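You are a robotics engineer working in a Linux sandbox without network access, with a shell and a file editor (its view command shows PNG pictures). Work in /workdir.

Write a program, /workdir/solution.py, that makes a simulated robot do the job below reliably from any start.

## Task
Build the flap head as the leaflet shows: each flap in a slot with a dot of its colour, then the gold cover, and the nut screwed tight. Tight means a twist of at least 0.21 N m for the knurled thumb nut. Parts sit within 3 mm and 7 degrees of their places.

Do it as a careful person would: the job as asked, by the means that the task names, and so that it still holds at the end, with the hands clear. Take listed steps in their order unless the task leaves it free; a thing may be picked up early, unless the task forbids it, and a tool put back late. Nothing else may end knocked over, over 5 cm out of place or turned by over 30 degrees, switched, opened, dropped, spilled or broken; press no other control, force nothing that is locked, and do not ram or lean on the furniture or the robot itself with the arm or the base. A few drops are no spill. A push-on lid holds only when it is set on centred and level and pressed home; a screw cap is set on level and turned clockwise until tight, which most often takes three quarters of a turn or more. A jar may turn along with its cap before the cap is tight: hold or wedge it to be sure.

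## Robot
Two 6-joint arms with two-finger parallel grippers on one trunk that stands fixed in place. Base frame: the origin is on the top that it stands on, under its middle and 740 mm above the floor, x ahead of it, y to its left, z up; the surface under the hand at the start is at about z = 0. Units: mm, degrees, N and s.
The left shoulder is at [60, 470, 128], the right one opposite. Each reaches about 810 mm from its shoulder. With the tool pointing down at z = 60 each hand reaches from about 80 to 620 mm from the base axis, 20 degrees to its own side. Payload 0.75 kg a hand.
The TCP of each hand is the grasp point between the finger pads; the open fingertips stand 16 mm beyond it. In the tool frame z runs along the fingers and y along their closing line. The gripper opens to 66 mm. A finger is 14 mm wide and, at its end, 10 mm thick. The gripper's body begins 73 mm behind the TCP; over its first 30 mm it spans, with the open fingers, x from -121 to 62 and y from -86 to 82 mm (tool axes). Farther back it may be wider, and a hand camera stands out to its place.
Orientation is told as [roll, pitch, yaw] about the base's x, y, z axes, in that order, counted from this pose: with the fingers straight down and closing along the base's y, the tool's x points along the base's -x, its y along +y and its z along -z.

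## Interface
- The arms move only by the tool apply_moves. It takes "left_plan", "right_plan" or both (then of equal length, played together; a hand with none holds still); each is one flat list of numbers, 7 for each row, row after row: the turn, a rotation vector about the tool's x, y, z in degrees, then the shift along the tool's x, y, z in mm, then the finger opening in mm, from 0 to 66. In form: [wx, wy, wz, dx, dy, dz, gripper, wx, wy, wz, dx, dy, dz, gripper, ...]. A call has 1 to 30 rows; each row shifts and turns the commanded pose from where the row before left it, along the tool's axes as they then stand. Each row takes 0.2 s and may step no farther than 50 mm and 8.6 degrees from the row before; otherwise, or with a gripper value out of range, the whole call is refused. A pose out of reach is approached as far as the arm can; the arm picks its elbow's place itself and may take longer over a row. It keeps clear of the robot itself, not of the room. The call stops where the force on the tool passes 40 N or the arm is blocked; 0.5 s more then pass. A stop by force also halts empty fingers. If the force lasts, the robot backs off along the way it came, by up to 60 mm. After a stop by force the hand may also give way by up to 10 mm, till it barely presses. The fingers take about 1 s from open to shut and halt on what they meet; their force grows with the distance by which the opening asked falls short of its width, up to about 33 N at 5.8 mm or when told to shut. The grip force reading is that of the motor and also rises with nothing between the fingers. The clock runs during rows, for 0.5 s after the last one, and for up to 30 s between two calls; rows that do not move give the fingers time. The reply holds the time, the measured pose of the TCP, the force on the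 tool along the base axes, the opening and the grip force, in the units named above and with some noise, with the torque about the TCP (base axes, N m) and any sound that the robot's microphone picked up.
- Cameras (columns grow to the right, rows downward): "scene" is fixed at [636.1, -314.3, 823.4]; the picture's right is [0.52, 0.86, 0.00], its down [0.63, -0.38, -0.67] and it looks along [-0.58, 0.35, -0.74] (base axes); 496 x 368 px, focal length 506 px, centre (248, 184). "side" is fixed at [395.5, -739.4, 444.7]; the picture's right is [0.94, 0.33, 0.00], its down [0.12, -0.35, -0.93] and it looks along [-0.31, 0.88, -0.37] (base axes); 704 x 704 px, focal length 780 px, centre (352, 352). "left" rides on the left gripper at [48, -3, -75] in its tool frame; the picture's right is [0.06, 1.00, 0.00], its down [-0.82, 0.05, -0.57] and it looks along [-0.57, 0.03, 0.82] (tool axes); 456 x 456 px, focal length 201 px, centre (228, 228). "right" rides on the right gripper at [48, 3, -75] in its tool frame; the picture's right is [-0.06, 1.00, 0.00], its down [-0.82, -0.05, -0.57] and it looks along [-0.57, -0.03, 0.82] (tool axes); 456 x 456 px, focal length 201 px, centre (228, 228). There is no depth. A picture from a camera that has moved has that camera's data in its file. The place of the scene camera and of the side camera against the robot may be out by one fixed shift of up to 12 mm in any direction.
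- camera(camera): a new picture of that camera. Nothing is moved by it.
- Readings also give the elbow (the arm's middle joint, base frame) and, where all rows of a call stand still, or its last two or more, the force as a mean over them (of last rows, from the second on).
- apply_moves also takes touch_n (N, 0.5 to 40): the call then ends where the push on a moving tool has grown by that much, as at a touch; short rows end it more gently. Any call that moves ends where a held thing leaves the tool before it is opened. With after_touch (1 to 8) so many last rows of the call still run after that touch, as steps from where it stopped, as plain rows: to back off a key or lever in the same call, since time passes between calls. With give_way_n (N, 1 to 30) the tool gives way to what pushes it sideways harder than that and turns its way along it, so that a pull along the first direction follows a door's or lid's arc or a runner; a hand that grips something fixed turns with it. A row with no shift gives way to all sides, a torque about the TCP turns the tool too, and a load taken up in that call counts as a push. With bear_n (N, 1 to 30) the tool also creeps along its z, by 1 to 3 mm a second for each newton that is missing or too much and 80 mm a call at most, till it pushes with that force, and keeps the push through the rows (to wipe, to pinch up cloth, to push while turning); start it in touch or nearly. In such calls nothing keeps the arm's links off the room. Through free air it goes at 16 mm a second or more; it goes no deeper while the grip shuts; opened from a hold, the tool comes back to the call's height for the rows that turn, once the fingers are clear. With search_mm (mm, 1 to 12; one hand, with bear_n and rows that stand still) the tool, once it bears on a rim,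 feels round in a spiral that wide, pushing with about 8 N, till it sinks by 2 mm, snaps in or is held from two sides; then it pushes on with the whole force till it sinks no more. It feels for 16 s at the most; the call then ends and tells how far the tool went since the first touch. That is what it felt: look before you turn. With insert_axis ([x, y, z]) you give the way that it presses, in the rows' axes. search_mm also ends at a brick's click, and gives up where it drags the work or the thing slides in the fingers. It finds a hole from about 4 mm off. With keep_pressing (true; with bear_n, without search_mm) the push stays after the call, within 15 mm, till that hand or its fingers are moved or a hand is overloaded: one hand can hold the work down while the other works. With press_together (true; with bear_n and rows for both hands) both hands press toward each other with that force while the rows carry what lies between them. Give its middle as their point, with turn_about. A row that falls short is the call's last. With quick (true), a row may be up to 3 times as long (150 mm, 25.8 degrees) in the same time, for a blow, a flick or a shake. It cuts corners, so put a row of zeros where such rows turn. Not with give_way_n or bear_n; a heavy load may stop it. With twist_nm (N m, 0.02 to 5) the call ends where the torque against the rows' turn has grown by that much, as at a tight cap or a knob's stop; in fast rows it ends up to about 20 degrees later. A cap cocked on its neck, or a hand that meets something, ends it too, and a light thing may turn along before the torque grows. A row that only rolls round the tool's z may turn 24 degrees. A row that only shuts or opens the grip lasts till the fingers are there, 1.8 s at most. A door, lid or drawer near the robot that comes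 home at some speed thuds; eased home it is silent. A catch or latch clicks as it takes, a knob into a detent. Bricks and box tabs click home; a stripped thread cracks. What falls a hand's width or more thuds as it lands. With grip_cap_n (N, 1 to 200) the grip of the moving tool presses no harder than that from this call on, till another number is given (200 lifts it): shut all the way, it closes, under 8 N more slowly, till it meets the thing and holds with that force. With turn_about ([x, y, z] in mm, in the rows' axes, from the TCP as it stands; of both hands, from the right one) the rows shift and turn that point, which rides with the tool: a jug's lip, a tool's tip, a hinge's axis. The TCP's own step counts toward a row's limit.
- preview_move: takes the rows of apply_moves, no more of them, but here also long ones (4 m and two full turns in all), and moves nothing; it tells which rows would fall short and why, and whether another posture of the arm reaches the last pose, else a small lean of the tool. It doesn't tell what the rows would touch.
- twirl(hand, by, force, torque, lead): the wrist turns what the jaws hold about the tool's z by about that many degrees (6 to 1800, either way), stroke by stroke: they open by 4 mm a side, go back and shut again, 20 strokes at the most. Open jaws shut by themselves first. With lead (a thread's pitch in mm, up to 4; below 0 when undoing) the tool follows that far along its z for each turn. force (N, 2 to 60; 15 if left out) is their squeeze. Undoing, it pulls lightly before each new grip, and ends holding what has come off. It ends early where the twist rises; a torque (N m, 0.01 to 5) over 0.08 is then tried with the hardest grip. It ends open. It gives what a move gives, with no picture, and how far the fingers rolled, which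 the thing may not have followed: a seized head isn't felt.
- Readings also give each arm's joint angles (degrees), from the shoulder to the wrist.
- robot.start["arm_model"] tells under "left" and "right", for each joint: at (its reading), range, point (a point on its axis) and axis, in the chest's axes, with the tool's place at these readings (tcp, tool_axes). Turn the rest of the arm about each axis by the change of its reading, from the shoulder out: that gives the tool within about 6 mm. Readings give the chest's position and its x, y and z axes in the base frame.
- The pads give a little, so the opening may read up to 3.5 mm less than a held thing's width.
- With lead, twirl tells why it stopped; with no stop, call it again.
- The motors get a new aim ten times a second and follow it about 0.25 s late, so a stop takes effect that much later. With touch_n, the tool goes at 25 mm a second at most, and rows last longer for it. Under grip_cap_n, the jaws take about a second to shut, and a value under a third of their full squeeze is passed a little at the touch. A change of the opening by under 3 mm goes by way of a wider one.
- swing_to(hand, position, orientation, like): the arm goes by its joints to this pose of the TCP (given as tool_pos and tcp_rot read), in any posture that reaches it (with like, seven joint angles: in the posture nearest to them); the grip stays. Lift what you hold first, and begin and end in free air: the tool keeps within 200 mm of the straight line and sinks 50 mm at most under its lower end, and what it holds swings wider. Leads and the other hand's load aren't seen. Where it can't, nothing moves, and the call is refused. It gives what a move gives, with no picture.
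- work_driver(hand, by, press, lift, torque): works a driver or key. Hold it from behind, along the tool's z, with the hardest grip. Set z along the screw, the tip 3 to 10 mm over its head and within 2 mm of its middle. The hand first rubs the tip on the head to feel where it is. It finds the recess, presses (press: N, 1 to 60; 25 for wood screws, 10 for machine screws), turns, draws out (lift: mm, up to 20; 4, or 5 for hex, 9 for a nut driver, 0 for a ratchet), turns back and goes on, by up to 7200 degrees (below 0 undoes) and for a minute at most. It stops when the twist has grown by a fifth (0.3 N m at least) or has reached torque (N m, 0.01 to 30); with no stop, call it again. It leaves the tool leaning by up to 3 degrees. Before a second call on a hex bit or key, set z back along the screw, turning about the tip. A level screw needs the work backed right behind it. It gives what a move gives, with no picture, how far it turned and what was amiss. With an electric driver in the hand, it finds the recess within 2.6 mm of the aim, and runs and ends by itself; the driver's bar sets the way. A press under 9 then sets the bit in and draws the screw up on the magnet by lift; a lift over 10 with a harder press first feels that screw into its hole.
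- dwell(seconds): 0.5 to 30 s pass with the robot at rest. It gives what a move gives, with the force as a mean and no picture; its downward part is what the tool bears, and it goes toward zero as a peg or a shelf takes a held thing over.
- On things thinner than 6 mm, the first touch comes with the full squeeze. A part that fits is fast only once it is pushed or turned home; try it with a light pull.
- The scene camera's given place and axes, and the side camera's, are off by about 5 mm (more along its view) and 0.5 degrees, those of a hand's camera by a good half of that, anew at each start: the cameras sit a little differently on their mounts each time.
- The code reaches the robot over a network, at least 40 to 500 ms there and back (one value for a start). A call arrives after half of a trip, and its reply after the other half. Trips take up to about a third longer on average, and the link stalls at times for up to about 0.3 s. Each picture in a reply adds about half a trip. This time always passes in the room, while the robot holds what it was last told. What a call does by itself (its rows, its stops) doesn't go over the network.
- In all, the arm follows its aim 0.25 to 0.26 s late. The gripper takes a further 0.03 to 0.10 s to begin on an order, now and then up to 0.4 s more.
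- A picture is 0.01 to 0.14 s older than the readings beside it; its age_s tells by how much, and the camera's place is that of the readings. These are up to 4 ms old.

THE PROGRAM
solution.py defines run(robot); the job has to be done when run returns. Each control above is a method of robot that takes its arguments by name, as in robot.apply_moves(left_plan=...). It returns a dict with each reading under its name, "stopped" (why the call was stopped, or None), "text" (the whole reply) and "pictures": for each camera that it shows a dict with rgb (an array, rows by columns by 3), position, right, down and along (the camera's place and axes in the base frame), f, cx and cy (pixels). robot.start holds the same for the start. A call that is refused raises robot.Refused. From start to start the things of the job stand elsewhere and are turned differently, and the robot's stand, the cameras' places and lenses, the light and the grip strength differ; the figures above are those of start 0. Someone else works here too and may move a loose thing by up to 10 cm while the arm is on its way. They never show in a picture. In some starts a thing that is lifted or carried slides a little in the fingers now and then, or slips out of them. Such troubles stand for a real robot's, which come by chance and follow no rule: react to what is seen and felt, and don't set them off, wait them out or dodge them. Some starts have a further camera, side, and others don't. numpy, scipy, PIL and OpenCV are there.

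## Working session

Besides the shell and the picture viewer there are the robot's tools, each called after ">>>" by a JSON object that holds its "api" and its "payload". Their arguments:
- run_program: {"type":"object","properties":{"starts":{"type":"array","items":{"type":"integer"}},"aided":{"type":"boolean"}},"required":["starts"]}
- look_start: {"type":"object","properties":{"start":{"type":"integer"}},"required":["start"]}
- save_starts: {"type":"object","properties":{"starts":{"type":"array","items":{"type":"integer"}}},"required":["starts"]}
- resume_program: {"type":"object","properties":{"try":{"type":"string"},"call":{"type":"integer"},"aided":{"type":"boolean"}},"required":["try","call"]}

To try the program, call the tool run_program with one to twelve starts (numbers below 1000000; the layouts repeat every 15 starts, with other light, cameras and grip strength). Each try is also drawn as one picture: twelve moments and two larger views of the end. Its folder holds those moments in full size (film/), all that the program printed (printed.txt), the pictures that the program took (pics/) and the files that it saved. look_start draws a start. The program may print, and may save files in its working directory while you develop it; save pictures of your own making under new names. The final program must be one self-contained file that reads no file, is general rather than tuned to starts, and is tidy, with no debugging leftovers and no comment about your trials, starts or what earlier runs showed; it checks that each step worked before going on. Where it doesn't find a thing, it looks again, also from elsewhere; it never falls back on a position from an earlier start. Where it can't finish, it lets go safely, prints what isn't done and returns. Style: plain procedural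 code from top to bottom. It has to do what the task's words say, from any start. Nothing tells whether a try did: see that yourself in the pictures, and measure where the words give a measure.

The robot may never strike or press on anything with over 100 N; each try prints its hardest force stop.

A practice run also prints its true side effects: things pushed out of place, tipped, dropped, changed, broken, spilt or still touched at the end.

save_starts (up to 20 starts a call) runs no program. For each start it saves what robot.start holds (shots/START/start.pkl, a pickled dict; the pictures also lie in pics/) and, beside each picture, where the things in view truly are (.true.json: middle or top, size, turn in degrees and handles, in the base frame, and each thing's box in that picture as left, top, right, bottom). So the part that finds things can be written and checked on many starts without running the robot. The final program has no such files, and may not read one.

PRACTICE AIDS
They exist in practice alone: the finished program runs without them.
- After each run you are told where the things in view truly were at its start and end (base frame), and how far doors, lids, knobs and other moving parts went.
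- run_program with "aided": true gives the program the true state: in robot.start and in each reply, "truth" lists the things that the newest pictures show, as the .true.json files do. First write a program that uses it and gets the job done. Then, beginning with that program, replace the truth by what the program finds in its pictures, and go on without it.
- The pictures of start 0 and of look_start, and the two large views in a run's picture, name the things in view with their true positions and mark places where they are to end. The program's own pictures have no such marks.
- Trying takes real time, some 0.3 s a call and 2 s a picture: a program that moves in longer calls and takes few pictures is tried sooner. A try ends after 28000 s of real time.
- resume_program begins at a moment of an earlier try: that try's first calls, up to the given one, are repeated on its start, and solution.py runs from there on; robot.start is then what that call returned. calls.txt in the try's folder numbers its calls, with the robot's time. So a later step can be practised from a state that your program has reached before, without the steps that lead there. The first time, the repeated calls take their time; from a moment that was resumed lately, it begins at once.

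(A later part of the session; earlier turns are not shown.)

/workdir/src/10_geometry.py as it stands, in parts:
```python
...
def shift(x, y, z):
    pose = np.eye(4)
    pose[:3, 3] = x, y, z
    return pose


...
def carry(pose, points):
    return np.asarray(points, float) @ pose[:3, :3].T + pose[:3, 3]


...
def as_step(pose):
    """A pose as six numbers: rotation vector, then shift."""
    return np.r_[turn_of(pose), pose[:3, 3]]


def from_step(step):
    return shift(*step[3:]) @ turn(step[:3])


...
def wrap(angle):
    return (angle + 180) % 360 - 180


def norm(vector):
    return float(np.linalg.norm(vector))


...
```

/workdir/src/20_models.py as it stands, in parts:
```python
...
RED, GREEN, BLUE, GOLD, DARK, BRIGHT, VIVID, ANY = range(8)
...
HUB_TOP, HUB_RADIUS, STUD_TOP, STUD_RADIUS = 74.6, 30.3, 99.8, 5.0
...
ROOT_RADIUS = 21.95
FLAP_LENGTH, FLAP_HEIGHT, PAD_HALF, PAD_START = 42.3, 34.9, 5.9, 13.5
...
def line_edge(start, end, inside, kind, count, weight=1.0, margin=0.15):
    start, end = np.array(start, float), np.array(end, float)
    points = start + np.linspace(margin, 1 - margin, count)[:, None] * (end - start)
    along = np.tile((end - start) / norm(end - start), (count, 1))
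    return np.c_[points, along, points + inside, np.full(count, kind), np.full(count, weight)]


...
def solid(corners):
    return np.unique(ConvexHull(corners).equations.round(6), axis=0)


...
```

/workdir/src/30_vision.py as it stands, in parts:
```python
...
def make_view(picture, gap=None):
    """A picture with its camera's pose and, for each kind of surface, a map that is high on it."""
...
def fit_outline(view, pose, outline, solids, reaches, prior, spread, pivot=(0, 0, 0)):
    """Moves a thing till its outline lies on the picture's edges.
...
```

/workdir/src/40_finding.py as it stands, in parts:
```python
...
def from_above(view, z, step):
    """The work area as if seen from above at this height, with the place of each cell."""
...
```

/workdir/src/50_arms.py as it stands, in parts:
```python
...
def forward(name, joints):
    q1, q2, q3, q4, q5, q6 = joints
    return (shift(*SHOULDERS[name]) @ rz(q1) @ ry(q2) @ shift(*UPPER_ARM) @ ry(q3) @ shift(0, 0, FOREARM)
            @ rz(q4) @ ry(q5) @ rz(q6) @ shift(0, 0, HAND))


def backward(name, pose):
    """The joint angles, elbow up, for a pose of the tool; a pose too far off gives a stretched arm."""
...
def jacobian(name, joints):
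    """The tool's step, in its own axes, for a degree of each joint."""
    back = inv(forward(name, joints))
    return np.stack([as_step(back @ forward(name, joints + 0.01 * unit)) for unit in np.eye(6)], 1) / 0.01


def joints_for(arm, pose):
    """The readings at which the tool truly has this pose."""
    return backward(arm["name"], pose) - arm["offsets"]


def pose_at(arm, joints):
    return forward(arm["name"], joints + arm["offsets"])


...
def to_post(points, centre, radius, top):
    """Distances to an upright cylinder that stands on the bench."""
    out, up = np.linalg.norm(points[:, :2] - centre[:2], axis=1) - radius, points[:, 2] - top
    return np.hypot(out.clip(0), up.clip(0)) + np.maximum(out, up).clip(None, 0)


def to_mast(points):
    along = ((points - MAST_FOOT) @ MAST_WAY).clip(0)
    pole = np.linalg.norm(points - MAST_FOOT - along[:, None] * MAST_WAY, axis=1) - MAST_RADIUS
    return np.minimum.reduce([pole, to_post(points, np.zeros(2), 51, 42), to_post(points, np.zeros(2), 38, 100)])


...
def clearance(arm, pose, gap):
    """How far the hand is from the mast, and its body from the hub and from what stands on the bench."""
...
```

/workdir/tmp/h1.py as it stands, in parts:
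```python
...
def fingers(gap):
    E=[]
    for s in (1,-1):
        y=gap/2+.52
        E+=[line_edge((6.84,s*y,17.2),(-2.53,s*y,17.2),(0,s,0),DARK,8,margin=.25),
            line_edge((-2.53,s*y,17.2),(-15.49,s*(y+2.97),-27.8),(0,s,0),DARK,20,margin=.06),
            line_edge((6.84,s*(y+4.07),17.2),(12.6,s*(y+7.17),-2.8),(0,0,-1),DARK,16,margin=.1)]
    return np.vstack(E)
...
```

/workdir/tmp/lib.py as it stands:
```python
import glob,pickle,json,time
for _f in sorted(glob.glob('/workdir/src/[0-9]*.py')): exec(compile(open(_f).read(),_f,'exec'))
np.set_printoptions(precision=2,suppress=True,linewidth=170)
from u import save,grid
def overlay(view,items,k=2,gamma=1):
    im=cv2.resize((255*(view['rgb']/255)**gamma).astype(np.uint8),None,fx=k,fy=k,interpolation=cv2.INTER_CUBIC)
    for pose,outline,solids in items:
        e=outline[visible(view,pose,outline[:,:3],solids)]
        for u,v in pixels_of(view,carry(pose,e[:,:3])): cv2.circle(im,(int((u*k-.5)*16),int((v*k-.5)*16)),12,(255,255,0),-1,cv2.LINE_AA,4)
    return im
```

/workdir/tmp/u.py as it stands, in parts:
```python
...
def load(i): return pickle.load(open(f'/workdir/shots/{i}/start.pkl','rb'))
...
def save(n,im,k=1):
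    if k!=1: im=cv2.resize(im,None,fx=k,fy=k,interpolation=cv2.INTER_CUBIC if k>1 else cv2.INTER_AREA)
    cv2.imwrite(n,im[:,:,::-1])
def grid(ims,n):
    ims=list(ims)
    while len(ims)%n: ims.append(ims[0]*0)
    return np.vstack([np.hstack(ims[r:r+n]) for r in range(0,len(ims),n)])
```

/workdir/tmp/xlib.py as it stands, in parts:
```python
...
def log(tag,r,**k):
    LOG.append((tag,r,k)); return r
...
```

```bash
cd /workdir && cat >> src/20_models.py <<'E'


def finger_outline(gap):
    edges = []
    for s in (1, -1):
        y = gap / 2 + 0.52
        edges += [line_edge((6.84, s * y, 17.2), (-2.53, s * y, 17.2), (0, s, 0), DARK, 8, margin=0.25),
                  line_edge((-2.53, s * y, 17.2), (-15.49, s * (y + 2.97), -27.8), (0, s, 0), DARK, 20, margin=0.06),
                  line_edge((6.84, s * (y + 4.07), 17.2), (12.6, s * (y + 7.17), -2.8), (0, 0, -1), DARK, 16,
                            margin=0.1)]
    return np.vstack(edges)


def finger_bodies(gap):
    """The corners of a hull round each finger, in the tool's frame."""
    levels = ((18.2, -3.3, 7.8, 0.0, 6.0), (-20, -14, 18.5, 2.0, 18.0), (-55, -25, 29, 4.0, 30.0))
    return [np.array([(x, s * (gap / 2 + y), z) for z, back, front, inner, outer in levels
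                      for x in (back, front) for y in (inner, outer)]) for s in (1, -1)]
E
cat > src/60_motion.py <<'E'


# ---------------------------------------------------------------- moving and looking

def read_pose(name, reply):
    roll, pitch, yaw = reply[name + "_tcp_rot"]
    return shift(*reply[name + "_tool_pos"]) @ rz(yaw) @ ry(pitch) @ rx(roll) @ DOWN


def note(arm, reply):
    """Takes the arm's state from a reply; the tool's reading refines the coarser joint readings."""
    name = arm["name"]
    joints = np.array(reply[name + "_joint angles"])[[0, 1, 3, 4, 5, 6]]
    if name == "left":
        joints[[0, 3, 5]] *= -1
    noise = np.repeat([0.06, 0.08], 3)
    slopes = jacobian(name, joints) / noise[:, None]
    miss = as_step(inv(forward(name, joints)) @ read_pose(name, reply)) / noise
    arm["joints"] = joints + np.linalg.solve(slopes.T @ slopes + np.eye(6) / 0.05 ** 2, slopes.T @ miss)
    arm["pose"] = pose_at(arm, arm["joints"])
    arm["gap"], arm["reply"] = reply[name + "_finger_gap"], reply


def make_arm(robot, name):
    """An arm's state. Its lead is how far the aim must run ahead of a joint that turns down or up."""
    arm = {"robot": robot, "name": name, "side": 1 if name == "left" else -1, "offsets": np.zeros(6),
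           "grip": WIDE_OPEN, "hub": None, "floor": 45.0, "balance": np.ones(3), "aim_known": False,
           "lead": np.array([[-0.25, -1.2, -0.4, -0.1, -0.3, -0.3], [0.25, -0.1, 0.6, 0.1, 0.1, 0.3]])}
    note(arm, robot.start)
    arm["aim"] = arm["joints"].copy()
    view = make_view(robot.start["pictures"][name])
    arm["given_mount"] = inv(arm["pose"]) @ view["camera"]
    arm["mount"] = find_mount(view, arm["pose"], arm["gap"])
    return arm


def look(arm):
    """A picture from the hand, with the camera where it truly is."""
    name = arm["name"]
    view = make_view(arm["robot"].camera(camera=name)["pictures"][name])
    arm["joints"] = backward(name, view["camera"] @ inv(arm["given_mount"]))
    arm["pose"] = pose_at(arm, arm["joints"])
    view["camera"] = arm["pose"] @ arm["mount"]
    view["rgb"] *= arm["balance"].astype(np.float32)
    view["fingers"] = [carry(arm["pose"], body) for body in finger_bodies(arm["gap"])]
    view["hidden_by"] = [solid(body) for body in view["fingers"]]
    return view


def play(arm, path, rest=0, step=40.0, **options):
    """Takes the aim through these joint angles; tells whether it got to their end."""
    name, rows, start = arm["name"], [], arm["aim"]
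    for end in path:
        count = 1
        while True:
            poses = [forward(name, start + (end - start) * k / count) for k in range(count + 1)]
            steps = np.array([as_step(inv(a) @ b) for a, b in zip(poses, poses[1:])])
            excess = max(np.linalg.norm(steps[:, :3], axis=1).max() / 8.4,
                         np.linalg.norm(steps[:, 3:], axis=1).max() / step)
            if excess <= 1:
                break
            count = max(count + 1, int(count * excess))
        rows += list(steps)
        start = end
    rows += [np.zeros(6)] * rest
    for first in range(0, len(rows), 30):
        plan = [float(value) for row in rows[first:first + 30] for value in (*row, arm["grip"])]
        note(arm, arm["robot"].apply_moves(**{name + "_plan": plan}, **options))
        if arm["reply"]["stopped"]:
            lose_aim(arm)
            return False
    arm["aim"] = start
    return True


def lose_aim(arm):
    """After a stop or a guided move, the aim lies near the tool but is no longer known exactly."""
    arm["aim"], arm["aim_known"] = arm["joints"] + arm["lead"].mean(0), False


def fix_aim(arm):
    """In free air, sets the aim to a known pose."""
    pose = forward(arm["name"], arm["aim"])
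    angles = Rotation.from_matrix((pose @ inv(DOWN))[:3, :3]).as_euler("xyz", degrees=True)
    note(arm, arm["robot"].swing_to(hand=arm["name"], position=pose[:3, 3].tolist(), orientation=angles.tolist(),
                                    like=arm["reply"][arm["name"] + "_joint angles"]))
    arm["aim_known"] = True


def aim_for(arm, joints, start):
    """The aim that brings the joints from start to these angles against their friction."""
    way = np.clip((joints - start) / 0.1, -1, 1)
    return joints + arm["lead"].mean(0) + way * (arm["lead"][1] - arm["lead"][0]) / 2


def learn_lead(arm, joints, start):
    """After a free move, corrects the lead by what the joints still lack."""
    lack = np.clip(joints - arm["joints"], -1, 1)
    for j in np.flatnonzero(np.abs(joints - start) > 0.05):
        way = int(joints[j] > start[j])
        arm["lead"][way, j] += 0.8 * lack[j]
        if abs(joints[j] - start[j]) > 3:
            arm["lead"][1 - way, j] += 0.5 * lack[j]
        band = np.clip(arm["lead"][1, j] - arm["lead"][0, j], 0.1, 2.6)
        arm["lead"][1 - way, j] = arm["lead"][way, j] + (-band if way else band)


def glide(arm, goal, free=True, step=25.0, rest=1, **options):
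    """Moves the tool along a straight line, with the joints' friction taken up beforehand."""
    start, here = arm["joints"], arm["pose"]
    change = as_step(inv(here) @ goal)
    count = int(max(norm(change[:3]) / 7, norm(change[3:]) / step)) + 1
    line = [start] + [joints_for(arm, here @ from_step(change * k / count)) for k in range(1, count + 1)]
    line = np.clip(line, LOWEST - [0, 0, 12, 0, 0, 0], HIGHEST + 1)
    lead = aim_for(arm, line[-1], start) - line[-1]
    done = play(arm, [joints + lead for joints in line], rest, step + 5, **options)
    if done and free:
        learn_lead(arm, line[-1], start)
    return done


def settle(arm, goal, within=1.5, tries=4):
    """Glides to a pose in free air, and again till the tool is near enough."""
    for _ in range(tries):
        if not glide(arm, goal):
            return False
        if norm(arm["pose"][:3, 3] - goal[:3, 3]) < within:
            break
    return True


def room(arm, joints):
    """The clearance of the hand and of anything that it may carry."""
    pose = pose_at(arm, joints)
    tip = pose[None, :3, 3]
    gaps = [clearance(arm, pose, max(arm["grip"], arm["gap"])), to_mast(tip)[0] - 30, tip[0, 2] - 35 - arm["floor"]]
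    if arm["hub"] is not None:
        gaps += [to_post(tip, arm["hub"][:3, 3], radius, top)[0] - 35
                 for radius, top in ((ROOT_RADIUS + FLAP_LENGTH, HUB_TOP), (STUD_RADIUS, STUD_TOP))]
    return min(gaps)


def route(arm, goal):
    """Joint angles that lead to the goal, by a detour where the mast or the hub is in the way."""
    start, end = arm["joints"], joints_for(arm, goal)
    need = min(25.0, room(arm, start) - 2, room(arm, end) - 2)
    best, best_room = None, -np.inf
    for out, up in ((0, 0), (0, 30), (40, 20), (80, 20), (120, 30), (170, 40)):
        path = [start]
        for joints in (start, end):
            pose = pose_at(arm, joints)
            aside = min(out, max(270 - pose[0, 3], 0))
            for back in (0, 20, 40, 60, 80, 100):
                passing = joints_for(arm, shift(aside, arm["side"] * back, up) @ pose)
                if passing[2] >= min(joints[2], 40) - 1e-6:
                    break
            passing[5] = joints[5] + wrap(passing[5] - joints[5])
            path.append(np.clip(passing, np.minimum(LOWEST, joints), np.maximum(HIGHEST, joints)))
        path.append(end)
        least = min(room(arm, a + (b - a) * part) for a, b in zip(path, path[1:])
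                    for part in np.linspace(0, 1, 2 + int((np.abs(b - a) * [3, 3, 3, 1, 1, 1]).max() / 6)))
        if least > best_room:
            best, best_room = path, least
        if least >= need:
            break
    return [b for a, b in zip(best, best[1:]) if norm(b - a) > 0.01] or [end]


def travel(arm, goal):
    """Goes to a pose above the things on the bench."""
    if not arm["aim_known"]:
        fix_aim(arm)
    path = [arm["joints"]] + route(arm, goal)
    done = play(arm, [aim_for(arm, b, a) for a, b in zip(path, path[1:])], rest=1)
    if done:
        learn_lead(arm, path[-1], path[-2])
    return done


def set_grip(arm, opening, rows=1, **options):
    arm["grip"] = float(np.clip(opening, 0, WIDE_OPEN))
    return play(arm, [], rest=rows, **options)


def tool_at(place, yaw, lean=0.0):
    """A pose of the tool whose camera looks down and towards yaw; lean tilts the hand back from there."""
    return shift(*place) @ rz(yaw) @ ry(-lean) @ DOWN
E
cat >> src/40_finding.py <<'E'


def find_mount(view, tool, gap):
    """The hand camera's true pose on the tool, from where it sees the open fingers."""
    fits = [fit_outline(view, tool @ shift(*nudge), finger_outline(gap), [], [12, 8, 5, 3, 2], tool,
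                        [0.3, 0.3, 0.3, 4, 3, 5], carry(inv(tool), view["camera"][:3, 3]))
            for nudge in ((0, 0, 0), (3, 0, -4), (-3, 0, 4), (0, 2, 0), (0, -2, 0), (2, 0, 2), (-2, 0, -2))]
    return inv(max(fits, key=lambda fit: fit[1])[0]) @ view["camera"]
E
cat > tmp/build.sh <<'E'
#!/bin/bash
# usage: build.sh [extra files...]
cd /workdir && cat src/[0-9]*.py "$@" > solution.py && python -c "import ast;ast.parse(open('solution.py').read())" && wc -l solution.py
E
chmod +x tmp/build.sh
cat > tmp/x1.py <<'E'


import pickle
np.set_printoptions(precision=2,suppress=True,linewidth=170)
def run(robot):
    arms={n:make_arm(robot,n) for n in ('left','right')}
    T=robot.start['truth'];T=T['things'] if isinstance(T,dict) else T
    T={t['name']:t for t in T};V=[]
    def snap(arm,tag,goal):
        travel(arm,goal) if goal[2,3]>100 and arm['pose'][2,3]>100 else glide(arm,goal)
        v=look(arm);v['rgb']=v['rgb'].astype(np.uint8)
        V.append((tag,arm['name'],v,arm['joints'],arm['mount'],arm['reply'].get('truth')))
        print(tag,as_step(inv(goal)@arm['pose']),arm['reply']['stopped'])
    hold=np.array(T['cream flap holder']['centre'][:2])
    a=arms['left' if hold[1]>0 else 'right'];b=arms['right' if hold[1]>0 else 'left'];s=a['side']
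    home=a['pose']
    snap(a,'survey',tool_at((200,s*150,220),-90*s))
    snap(a,'hub',tool_at((170,s*30,170),-90*s))
    snap(a,'holder',tool_at((max(hold[0],100),hold[1]-s*20,190),-90*s,-5))
    f=T['green abrasive flap'];y=f['yaw']
    snap(a,'flap',tool_at(np.array(f['centre'])+[0,0,85],y,15))
    snap(a,'flaplow',tool_at(np.array(f['centre'])+[0,0,50],y,15))
    glide(a,shift(0,0,70)@a['pose'])
    travel(a,home);s=b['side']
    snap(b,'survey2',tool_at((180,s*230,220),-90*s))
    for n in ('gold cover disc','knurled thumb nut'):
        if n in T:
            c=np.array(T[n]['centre'])*[1,1,0]
            y=0 if c[0]<120 else -90*s
            snap(b,n,tool_at(c+[0,0,120],y));snap(b,n+'low',tool_at(c+[0,0,55],y));glide(b,shift(0,0,70)@b['pose'])
    pickle.dump((V,T),open('log.pkl','wb'))
E
tmp/build.sh tmp/x1.py
```

```text
704 solution.py
```

>>> {"api": "run_program", "payload": {"starts": [1,4,7,9,10,12], "aided": true}}

```text
start 1: the program crashed; ended at 0 s after 0 calls; force stops 0; side effects: none; picture: runs/008_start1/film.png
truly, at the start (base frame, mm): red abrasive flap middle [91.0, -159.0, 26.0], turned -167.0 degrees; green abrasive flap middle [164.0, -189.0, 26.0], turned -167.0 degrees; blue abrasive flap middle [29.0, -173.0, 26.0], turned -167.0 degrees; red abrasive flap middle [143.0, -99.0, 26.0], turned -167.0 degrees; green abrasive flap middle [81.0, -114.0, 26.0], turned -167.0 degrees; blue abrasive flap middle [102.0, -204.0, 26.0], turned -167.0 degrees; red abrasive flap middle [40.0, -218.0, 26.0], turned -167.0 degrees; green abrasive flap middle [19.0, -129.0, 26.0], turned -167.0 degrees; blue abrasive flap middle [154.0, -144.0, 26.0], turned -167.0 degrees; gold cover disc middle [232.0, 252.0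, 5.0], turned 121.0 degrees; knurled thumb nut middle [43.0, 215.0, 8.0], turned 117.0 degrees; new element middle [215.0, -580.0, 15.0], turned 90.0 degrees; sample clevis pin middle [155.0, 680.0, 38.0], turned 110.0 degrees; black pin block middle [155.0, 680.0, 9.0], turned 86.0 degrees
truly, at the end (base frame, mm): red abrasive flap middle [91.0, -159.0, 26.0], turned -167.0 degrees; green abrasive flap middle [164.0, -189.0, 26.0], turned -167.0 degrees; blue abrasive flap middle [29.0, -173.0, 26.0], turned -167.0 degrees; red abrasive flap middle [143.0, -99.0, 26.0], turned -167.0 degrees; green abrasive flap middle [81.0, -114.0, 26.0], turned -167.0 degrees; blue abrasive flap middle [102.0, -204.0, 26.0], turned -167.0 degrees; red abrasive flap middle [40.0, -218.0, 26.0], turned -167.0 degrees; green abrasive flap middle [19.0, -129.0, 26.0], turned -167.0 degrees; blue abrasive flap middle [154.0, -144.0, 26.0], turned -167.0 degrees; gold cover disc middle [232.0, 252.0, 5.0], turned 121.0 degrees; knurled thumb nut middle [43.0, 215.0, 8.0], turned 117.0 degrees; new element middle [215.0, -580.0, 15.0], turned 90.0 degrees; sample clevis pin middle [155.0, 680.0, 38.0], turned 110.0 degrees; black pin block middle [155.0, 680.0, 9.0], turned 86.0 degrees
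Traceback (most recent call last):
  File "solution.py", line 687, in run
    hold=np.array(T['cream flap holder']['centre'][:2])
                  ~^^^^^^^^^^^^^^^^^^^^^
KeyError: 'cream flap holder'

start 4: the program ran to its end; ended at 45 s after 26 calls; force stops 0; side effects: none; picture: runs/008_start4/film.png
truly, at the start (base frame, mm): red abrasive flap middle [101.0, -148.0, 26.0], turned -176.0 degrees; green abrasive flap middle [168.0, -190.0, 26.0], turned -176.0 degrees; blue abrasive flap middle [37.0, -152.0, 26.0], turned -176.0 degrees; red abrasive flap middle [162.0, -98.0, 26.0], turned -176.0 degrees; green abrasive flap middle [98.0, -102.0, 26.0], turned -176.0 degrees; blue abrasive flap middle [104.0, -194.0, 26.0], turned -176.0 degrees; red abrasive flap middle [40.0, -198.0, 26.0], turned -176.0 degrees; green abrasive flap middle [34.0, -106.0, 26.0], turned -176.0 degrees; blue abrasive flap middle [165.0, -144.0, 26.0], turned -176.0 degrees; gold cover disc middle [138.0, 202.0, 5.0], turned 96.0 degrees; knurled thumb nut middle [21.0, 212.0, 8.0], turned 109.0 degrees; new element middle [165.0, -580.0, 15.0], turned 90.0 degrees; cream flap holder middle [101.0, -148.0, 8.0], turned 94.0 degrees; sample clevis pin middle [105.0, 680.0, 38.0], turned 110.0 degrees
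truly, at the end (base frame, mm): red abrasive flap middle [101.0, -148.0, 26.0], turned -176.0 degrees; green abrasive flap middle [168.0, -190.0, 26.0], turned -176.0 degrees; blue abrasive flap middle [37.0, -152.0, 26.0], turned -176.0 degrees; red abrasive flap middle [162.0, -98.0, 26.0], turned -176.0 degrees; green abrasive flap middle [98.0, -102.0, 26.0], turned -176.0 degrees; blue abrasive flap middle [104.0, -194.0, 26.0], turned -176.0 degrees; red abrasive flap middle [40.0, -198.0, 26.0], turned -176.0 degrees; green abrasive flap middle [34.0, -106.0, 26.0], turned -176.0 degrees; blue abrasive flap middle [165.0, -144.0, 26.0], turned -176.0 degrees; gold cover disc middle [138.0, 202.0, 5.0], turned 96.0 degrees; knurled thumb nut middle [21.0, 212.0, 8.0], turned 109.0 degrees; leaflet middle [-186.0, 60.0, 133.0], turned 90.0 degrees; cream flap holder middle [101.0, -148.0, 8.0], turned 94.0 degrees; new element middle [165.0, -580.0, 15.0], turned 90.0 degrees
survey [-0.27  0.23 -0.05  0.47 -2.08  2.42] None
hub [-0.29  0.63 -0.11  1.4   0.69  4.44] None
holder [-0.03  0.45  0.04  4.72 -1.77  0.64] None
flap [-0.16  0.21  0.01  0.43  0.44 -0.31] None
flaplow [-0.21  0.16 -0.14  0.9   0.64  0.94] None
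survey2 [-0.01  0.19  0.03  1.85  0.62  1.45] None
gold cover disc [-0.08  0.21  0.09 -0.53  0.96  1.76] None
gold cover disclow [-0.1   0.2   0.05 -0.13  1.11  1.46] None
knurled thumb nut [ 0.35  0.19 -0.03 -1.25  1.39 -0.33] None
knurled thumb nutlow [ 0.24  0.13 -0.02  0.07 -0.77  0.22] None

start 7: the program ran to its end; ended at 40 s after 26 calls; force stops 0; side effects: none; picture: runs/008_start7/film.png
truly, at the start (base frame, mm): red abrasive flap middle [210.0, 151.0, 26.0], turned 15.0 degrees; green abrasive flap middle [137.0, 179.0, 26.0], turned 15.0 degrees; blue abrasive flap middle [272.0, 167.0, 26.0], turned 15.0 degrees; red abrasive flap middle [160.0, 90.0, 26.0], turned 15.0 degrees; green abrasive flap middle [222.0, 107.0, 26.0], turned 15.0 degrees; blue abrasive flap middle [199.0, 196.0, 26.0], turned 15.0 degrees; red abrasive flap middle [261.0, 212.0, 26.0], turned 15.0 degrees; green abrasive flap middle [284.0, 123.0, 26.0], turned 15.0 degrees; blue abrasive flap middle [149.0, 135.0, 26.0], turned 15.0 degrees; gold cover disc middle [3.0, -255.0, 5.0], turned -103.0 degrees; knurled thumb nut middle [146.0, -251.0, 8.0], turned -79.0 degrees; cream flap holder middle [210.0, 151.0, 8.0], turned -75.0 degrees; leaflet middle [488.0, -29.0, 133.0], turned -100.0 degrees
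truly, at the end (base frame, mm): red abrasive flap middle [210.0, 151.0, 26.0], turned 15.0 degrees; green abrasive flap middle [137.0, 179.0, 26.0], turned 15.0 degrees; blue abrasive flap middle [272.0, 167.0, 26.0], turned 15.0 degrees; red abrasive flap middle [160.0, 90.0, 26.0], turned 15.0 degrees; green abrasive flap middle [222.0, 107.0, 26.0], turned 15.0 degrees; blue abrasive flap middle [199.0, 196.0, 26.0], turned 15.0 degrees; red abrasive flap middle [261.0, 212.0, 26.0], turned 15.0 degrees; green abrasive flap middle [284.0, 123.0, 26.0], turned 15.0 degrees; blue abrasive flap middle [149.0, 135.0, 26.0], turned 15.0 degrees; gold cover disc middle [3.0, -255.0, 5.0], turned -103.0 degrees; knurled thumb nut middle [146.0, -251.0, 8.0], turned -79.0 degrees; cream flap holder middle [210.0, 151.0, 8.0], turned -75.0 degrees; leaflet middle [488.0, -29.0, 133.0], turned -100.0 degrees
survey [ 0.41  0.44 -0.11 -0.25  1.5   3.87] None
hub [-0.02  0.35  0.18 -0.79 -1.36  4.27] None
holder [ 0.25 -0.33  0.05 -2.25  2.18 -0.89] None
flap [-0.31 -0.09  0.39  3.51  2.63  1.44] None
flaplow [-0.38 -0.02 -0.32 -0.66  1.18  1.19] None
survey2 [-0.38  0.1   0.11  4.04  1.02  0.3 ] None
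gold cover disc [-0.17 -0.12 -0.09 -0.45 -0.18  0.11] None
gold cover disclow [ 0.15 -0.15 -0.21  0.51 -0.79  1.38] None
knurled thumb nut [-0.25 -0.19  0.09 -2.24  0.57  0.05] None
knurled thumb nutlow [-0.1  -0.31 -0.02  0.    1.57 -0.75] None

start 9: the program crashed; ended at 0 s after 0 calls; force stops 0; side effects: none; picture: runs/008_start9/film.png
truly, at the start (base frame, mm): red abrasive flap middle [91.0, -163.0, 26.0], turned 159.0 degrees; green abrasive flap middle [135.0, -229.0, 26.0], turned 159.0 degrees; blue abrasive flap middle [32.0, -140.0, 26.0], turned 159.0 degrees; red abrasive flap middle [168.0, -143.0, 26.0], turned 159.0 degrees; green abrasive flap middle [108.0, -120.0, 26.0], turned 159.0 degrees; blue abrasive flap middle [75.0, -206.0, 26.0], turned 159.0 degrees; red abrasive flap middle [15.0, -183.0, 26.0], turned 159.0 degrees; green abrasive flap middle [48.0, -97.0, 26.0], turned 159.0 degrees; blue abrasive flap middle [151.0, -186.0, 26.0], turned 159.0 degrees; gold cover disc middle [106.0, 297.0, 5.0], turned 73.0 degrees; knurled thumb nut middle [68.0, 224.0, 8.0], turned 120.0 degrees; new element middle [165.0, -580.0, 15.0], turned 90.0 degrees; sample clevis pin middle [105.0, 680.0, 38.0], turned 110.0 degrees
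truly, at the end (base frame, mm): red abrasive flap middle [91.0, -163.0, 26.0], turned 159.0 degrees; green abrasive flap middle [135.0, -229.0, 26.0], turned 159.0 degrees; blue abrasive flap middle [32.0, -140.0, 26.0], turned 159.0 degrees; red abrasive flap middle [168.0, -143.0, 26.0], turned 159.0 degrees; green abrasive flap middle [108.0, -120.0, 26.0], turned 159.0 degrees; blue abrasive flap middle [75.0, -206.0, 26.0], turned 159.0 degrees; red abrasive flap middle [15.0, -183.0, 26.0], turned 159.0 degrees; green abrasive flap middle [48.0, -97.0, 26.0], turned 159.0 degrees; blue abrasive flap middle [151.0, -186.0, 26.0], turned 159.0 degrees; gold cover disc middle [106.0, 297.0, 5.0], turned 73.0 degrees; knurled thumb nut middle [68.0, 224.0, 8.0], turned 120.0 degrees; new element middle [165.0, -580.0, 15.0], turned 90.0 degrees; sample clevis pin middle [105.0, 680.0, 38.0], turned 110.0 degrees
Traceback (most recent call last):
  File "solution.py", line 687, in run
    hold=np.array(T['cream flap holder']['centre'][:2])
                  ~^^^^^^^^^^^^^^^^^^^^^
KeyError: 'cream flap holder'

start 10: the program crashed; ended at 0 s after 0 calls; force stops 0; side effects: none; picture: runs/008_start10/film.png
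truly, at the start (base frame, mm): red abrasive flap middle [76.0, -174.0, 26.0], turned -164.0 degrees; green abrasive flap middle [150.0, -201.0, 26.0], turned -164.0 degrees; blue abrasive flap middle [15.0, -192.0, 26.0], turned -164.0 degrees; red abrasive flap middle [125.0, -113.0, 26.0], turned -164.0 degrees; green abrasive flap middle [64.0, -130.0, 26.0], turned -164.0 degrees; blue abrasive flap middle [89.0, -218.0, 26.0], turned -164.0 degrees; red abrasive flap middle [27.0, -236.0, 26.0], turned -164.0 degrees; green abrasive flap middle [2.0, -147.0, 26.0], turned -164.0 degrees; blue abrasive flap middle [138.0, -157.0, 26.0], turned -164.0 degrees; gold cover disc middle [82.0, 301.0, 5.0], turned 118.0 degrees; knurled thumb nut middle [41.0, 171.0, 8.0], turned 96.0 degrees; sample clevis pin middle [105.0, 680.0, 38.0], turned 110.0 degrees; new element middle [165.0, -580.0, 15.0], turned 90.0 degrees; black pin block middle [105.0, 680.0, 9.0], turned 86.0 degrees
truly, at the end (base frame, mm): red abrasive flap middle [76.0, -174.0, 26.0], turned -164.0 degrees; green abrasive flap middle [150.0, -201.0, 26.0], turned -164.0 degrees; blue abrasive flap middle [15.0, -192.0, 26.0], turned -164.0 degrees; red abrasive flap middle [125.0, -113.0, 26.0], turned -164.0 degrees; green abrasive flap middle [64.0, -130.0, 26.0], turned -164.0 degrees; blue abrasive flap middle [89.0, -218.0, 26.0], turned -164.0 degrees; red abrasive flap middle [27.0, -236.0, 26.0], turned -164.0 degrees; green abrasive flap middle [2.0, -147.0, 26.0], turned -164.0 degrees; blue abrasive flap middle [138.0, -157.0, 26.0], turned -164.0 degrees; gold cover disc middle [82.0, 301.0, 5.0], turned 118.0 degrees; knurled thumb nut middle [41.0, 171.0, 8.0], turned 96.0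 degrees; sample clevis pin middle [105.0, 680.0, 38.0], turned 110.0 degrees; new element middle [165.0, -580.0, 15.0], turned 90.0 degrees; black pin block middle [105.0, 680.0, 9.0], turned 86.0 degrees
Traceback (most recent call last):
  File "solution.py", line 687, in run
    hold=np.array(T['cream flap holder']['centre'][:2])
                  ~^^^^^^^^^^^^^^^^^^^^^
KeyError: 'cream flap holder'

start 12: the program crashed; ended at 0 s after 0 calls; force stops 0; side effects: none; picture: runs/008_start12/film.png
truly, at the start (base frame, mm): red abrasive flap middle [152.0, -162.0, 26.0], turned -167.0 degrees; green abrasive flap middle [225.0, -192.0, 26.0], turned -167.0 degrees; blue abrasive flap middle [90.0, -177.0, 26.0], turned -167.0 degrees; red abrasive flap middle [204.0, -102.0, 26.0], turned -167.0 degrees; green abrasive flap middle [142.0, -117.0, 26.0], turned -167.0 degrees; blue abrasive flap middle [163.0, -207.0, 26.0], turned -167.0 degrees; red abrasive flap middle [101.0, -221.0, 26.0], turned -167.0 degrees; green abrasive flap middle [79.0, -132.0, 26.0], turned -167.0 degrees; blue abrasive flap middle [215.0, -147.0, 26.0], turned -167.0 degrees; gold cover disc middle [238.0, 241.0, 5.0], turned 113.0 degrees; knurled thumb nut middle [123.0, 239.0, 8.0], turned 85.0 degrees; sample clevis pin middle [155.0, 630.0, 38.0], turned 110.0 degrees; new element middle [215.0, -630.0, 15.0], turned 90.0 degrees; black pin block middle [155.0, 630.0, 9.0], turned 86.0 degrees
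truly, at the end (base frame, mm): red abrasive flap middle [152.0, -162.0, 26.0], turned -167.0 degrees; green abrasive flap middle [225.0, -192.0, 26.0], turned -167.0 degrees; blue abrasive flap middle [90.0, -177.0, 26.0], turned -167.0 degrees; red abrasive flap middle [204.0, -102.0, 26.0], turned -167.0 degrees; green abrasive flap middle [142.0, -117.0, 26.0], turned -167.0 degrees; blue abrasive flap middle [163.0, -207.0, 26.0], turned -167.0 degrees; red abrasive flap middle [101.0, -221.0, 26.0], turned -167.0 degrees; green abrasive flap middle [79.0, -132.0, 26.0], turned -167.0 degrees; blue abrasive flap middle [215.0, -147.0, 26.0], turned -167.0 degrees; gold cover disc middle [238.0, 241.0, 5.0], turned 113.0 degrees; knurled thumb nut middle [123.0, 239.0, 8.0], turned 85.0 degrees; sample clevis pin middle [155.0, 630.0, 38.0], turned 110.0 degrees; new element middle [215.0, -630.0, 15.0], turned 90.0 degrees; black pin block middle [155.0, 630.0, 9.0], turned 86.0 degrees
Traceback (most recent call last):
  File "solution.py", line 687, in run
    hold=np.array(T['cream flap holder']['centre'][:2])
                  ~^^^^^^^^^^^^^^^^^^^^^
KeyError: 'cream flap holder'
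```

```bash
cd /workdir/tmp && cat > v4.py <<'E'
from lib import *
ims=[]
for s in (4,7):
    V,T=pickle.load(open(f'../runs/008_start{s}/log.pkl','rb'))
    ims+=[V[i][2]['rgb'] for i in (0,2,3,4,5,7,8,9)]
save('z.png',grid(ims,4))
E
python v4.py; ls ../runs/008_start4 ../runs/008_start4/pics | head -20
```

```text
../runs/008_start4:
calls.txt
film
film.png
log.pkl
pics
printed.txt
solution.py

../runs/008_start4/pics:
000_left.json
000_left.png
000_right.json
000_right.png
000_scene.json
000_scene.png
000_side.json
000_side.png
003_right.json
003_right.png
```

View /workdir/tmp/z.png

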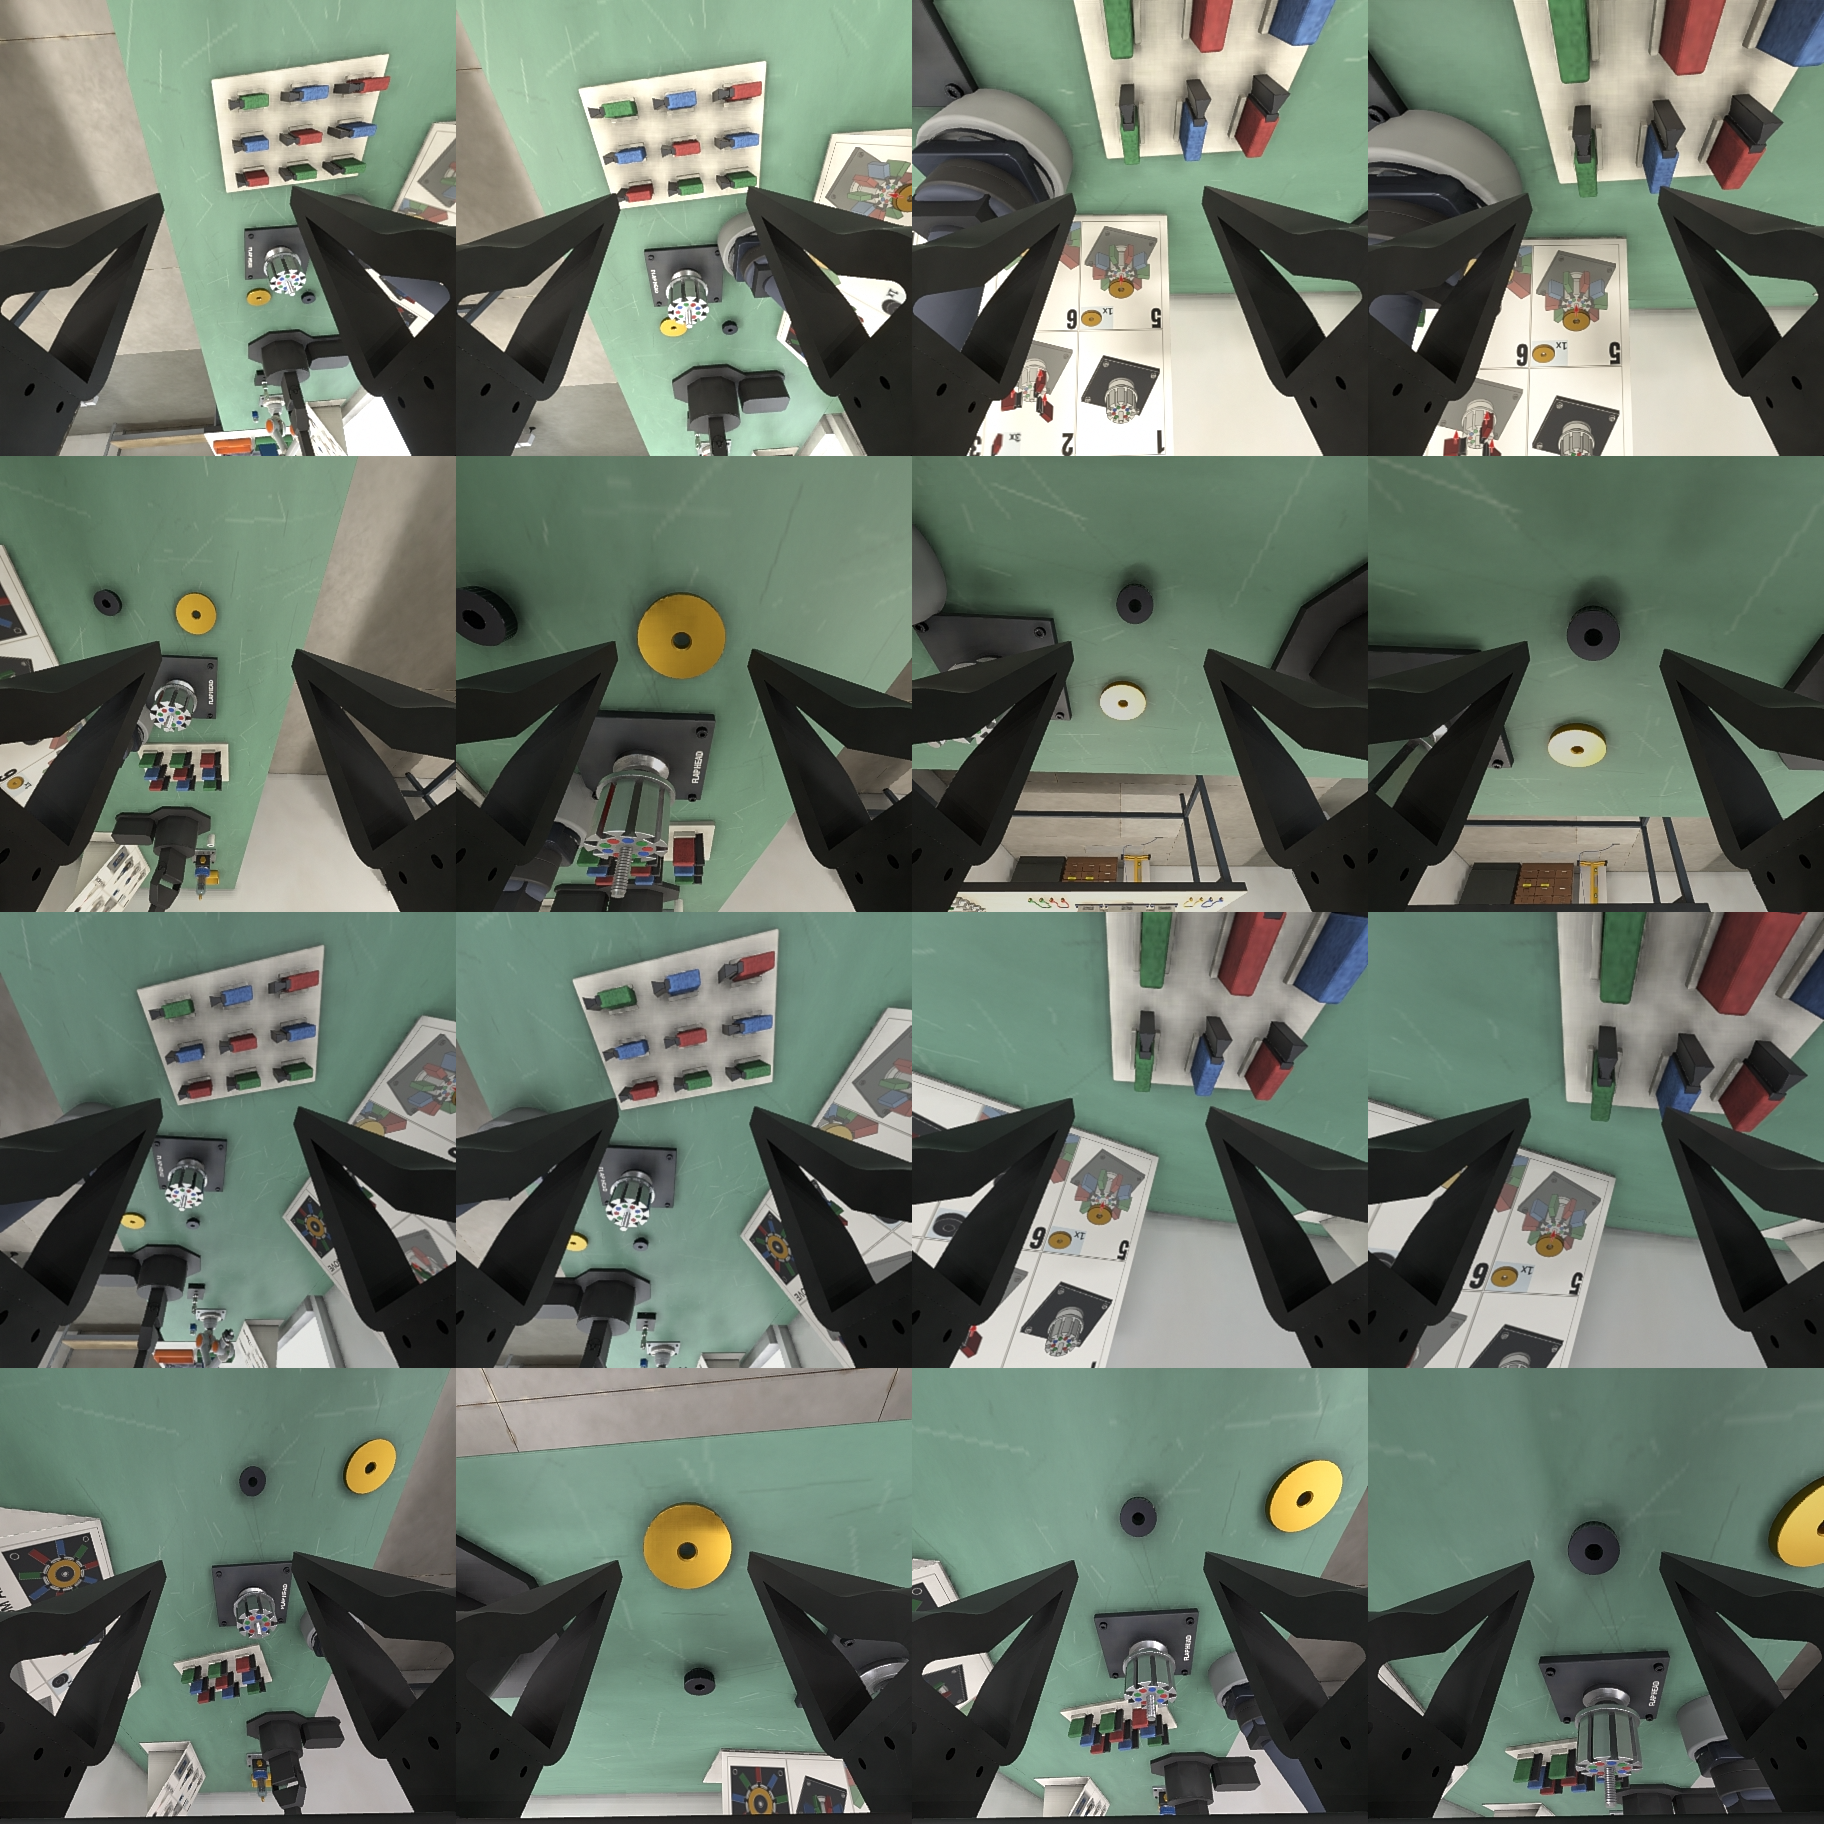

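```bash
cd /workdir/tmp && cat > c1.py <<'E'
from lib import *
import u
# bench colour in the start pictures of both hand cameras
for i in range(0,15,2):
    s=u.load(i);o=[]
    for h in('left','right'):
        v=make_view(s['pictures'][h]);rgb,pl,seen=from_above(v,0,6);c=rgb[seen&(pl[...,0]<330)]
        if len(c): 
            c=c[(c[:,1]>1.15*c[:,0])&(c[:,1]>50)]
            if len(c)>30: m=np.median(c,0);o.append((m,m/m[1]))
    print(i,o)
ims=[]
for s in (4,7):
    V,T=pickle.load(open(f'../runs/008_start{s}/log.pkl','rb'))
    for i in (0,3,5,8):
        v=V[i][2];rgb=cv2.GaussianBlur(v['rgb'].astype(np.float32),(0,0),.7)
        v['rgb']=rgb
        top,pl,seen=from_above(v,0,6);c=top[seen];c=c[(c[:,1]>1.15*c[:,0])&(c[:,1]>50)];m=np.median(c,0)
        rgb=rgb*np.array([.72,1,.78])/(m/m[1])
        l=np.log(rgb+6);a=l[...,0]-l[...,1];b=l[...,2]-l[...,1]
        H=np.zeros((400,400,3));N=np.zeros((400,400))
        ia=((a+1.5)*130).astype(int).clip(0,399);ib=((1.2-b)*130).astype(int).clip(0,399)
        k=np.zeros(a.shape,bool);k[:260]=1
        H[ib[k],ia[k]]=rgb[k].clip(0,255);H=H.astype(np.uint8)
        for t in np.arange(-1.5,1.6,.5):
            H[:,int((t+1.5)*130)::999]|=60;H[max(int((1.2-t)*130),0)::999]|=60
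        ims.append(H);print(s,i,m)
save('z.png',grid(ims,4))
E
python c1.py
```

```text
0 [(array([151.  , 176.59, 145.75], dtype=float32), array([0.86, 1.  , 0.83], dtype=float32)), (array([141.34, 168.48, 142.11], dtype=float32), array([0.84, 1.  , 0.84], dtype=float32))]
2 [(array([142.77, 194.6 , 175.03], dtype=float32), array([0.73, 1.  , 0.9 ], dtype=float32)), (array([148.  , 194.1 , 173.43], dtype=float32), array([0.76, 1.  , 0.89], dtype=float32))]
4 [(array([118.49, 148.5 , 123.34], dtype=float32), array([0.8 , 1.  , 0.83], dtype=float32)), (array([134.06, 166.03, 138.85], dtype=float32), array([0.81, 1.  , 0.84], dtype=float32))]
6 [(array([130.  , 158.81, 134.85], dtype=float32), array([0.82, 1.  , 0.85], dtype=float32)), (array([159.46, 191.78, 162.  ], dtype=float32), array([0.83, 1.  , 0.84], dtype=float32))]
8 [(array([113.51, 139.26, 117.6 ], dtype=float32), array([0.82, 1.  , 0.84], dtype=float32)), (array([166.88, 202.83, 171.49], dtype=float32), array([0.82, 1.  , 0.85], dtype=float32))]
10 [(array([129.74, 158.44, 133.6 ], dtype=float32), array([0.82, 1.  , 0.84], dtype=float32)), (array([150.22, 179.06, 150.34], dtype=float32), array([0.84, 1.  , 0.84], dtype=float32))]
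12 [(array([167.25, 205.44, 175.97], dtype=float32), array([0.81, 1.  , 0.86], dtype=float32)), (array([220.47, 254.78, 229.76], dtype=float32), array([0.87, 1.  , 0.9 ], dtype=float32))]
14 [(array([123.6 , 156.03, 133.66], dtype=float32), array([0.79, 1.  , 0.86], dtype=float32)), (array([159.46, 201.57, 176.52], dtype=float32), array([0.79, 1.  , 0.88], dtype=float32))]
4 0 [142.72 176.34 148.97]
4 3 [133.1  168.75 139.5 ]
4 5 [113.   143.23 117.8 ]
4 8 [114.82 137.12 115.75]
7 0 [102.04 131.53 116.87]
7 3 [106.01 141.07 123.08]
7 5 [101.92 132.27 115.48]
7 8 [119.04 152.31 134.73]
```

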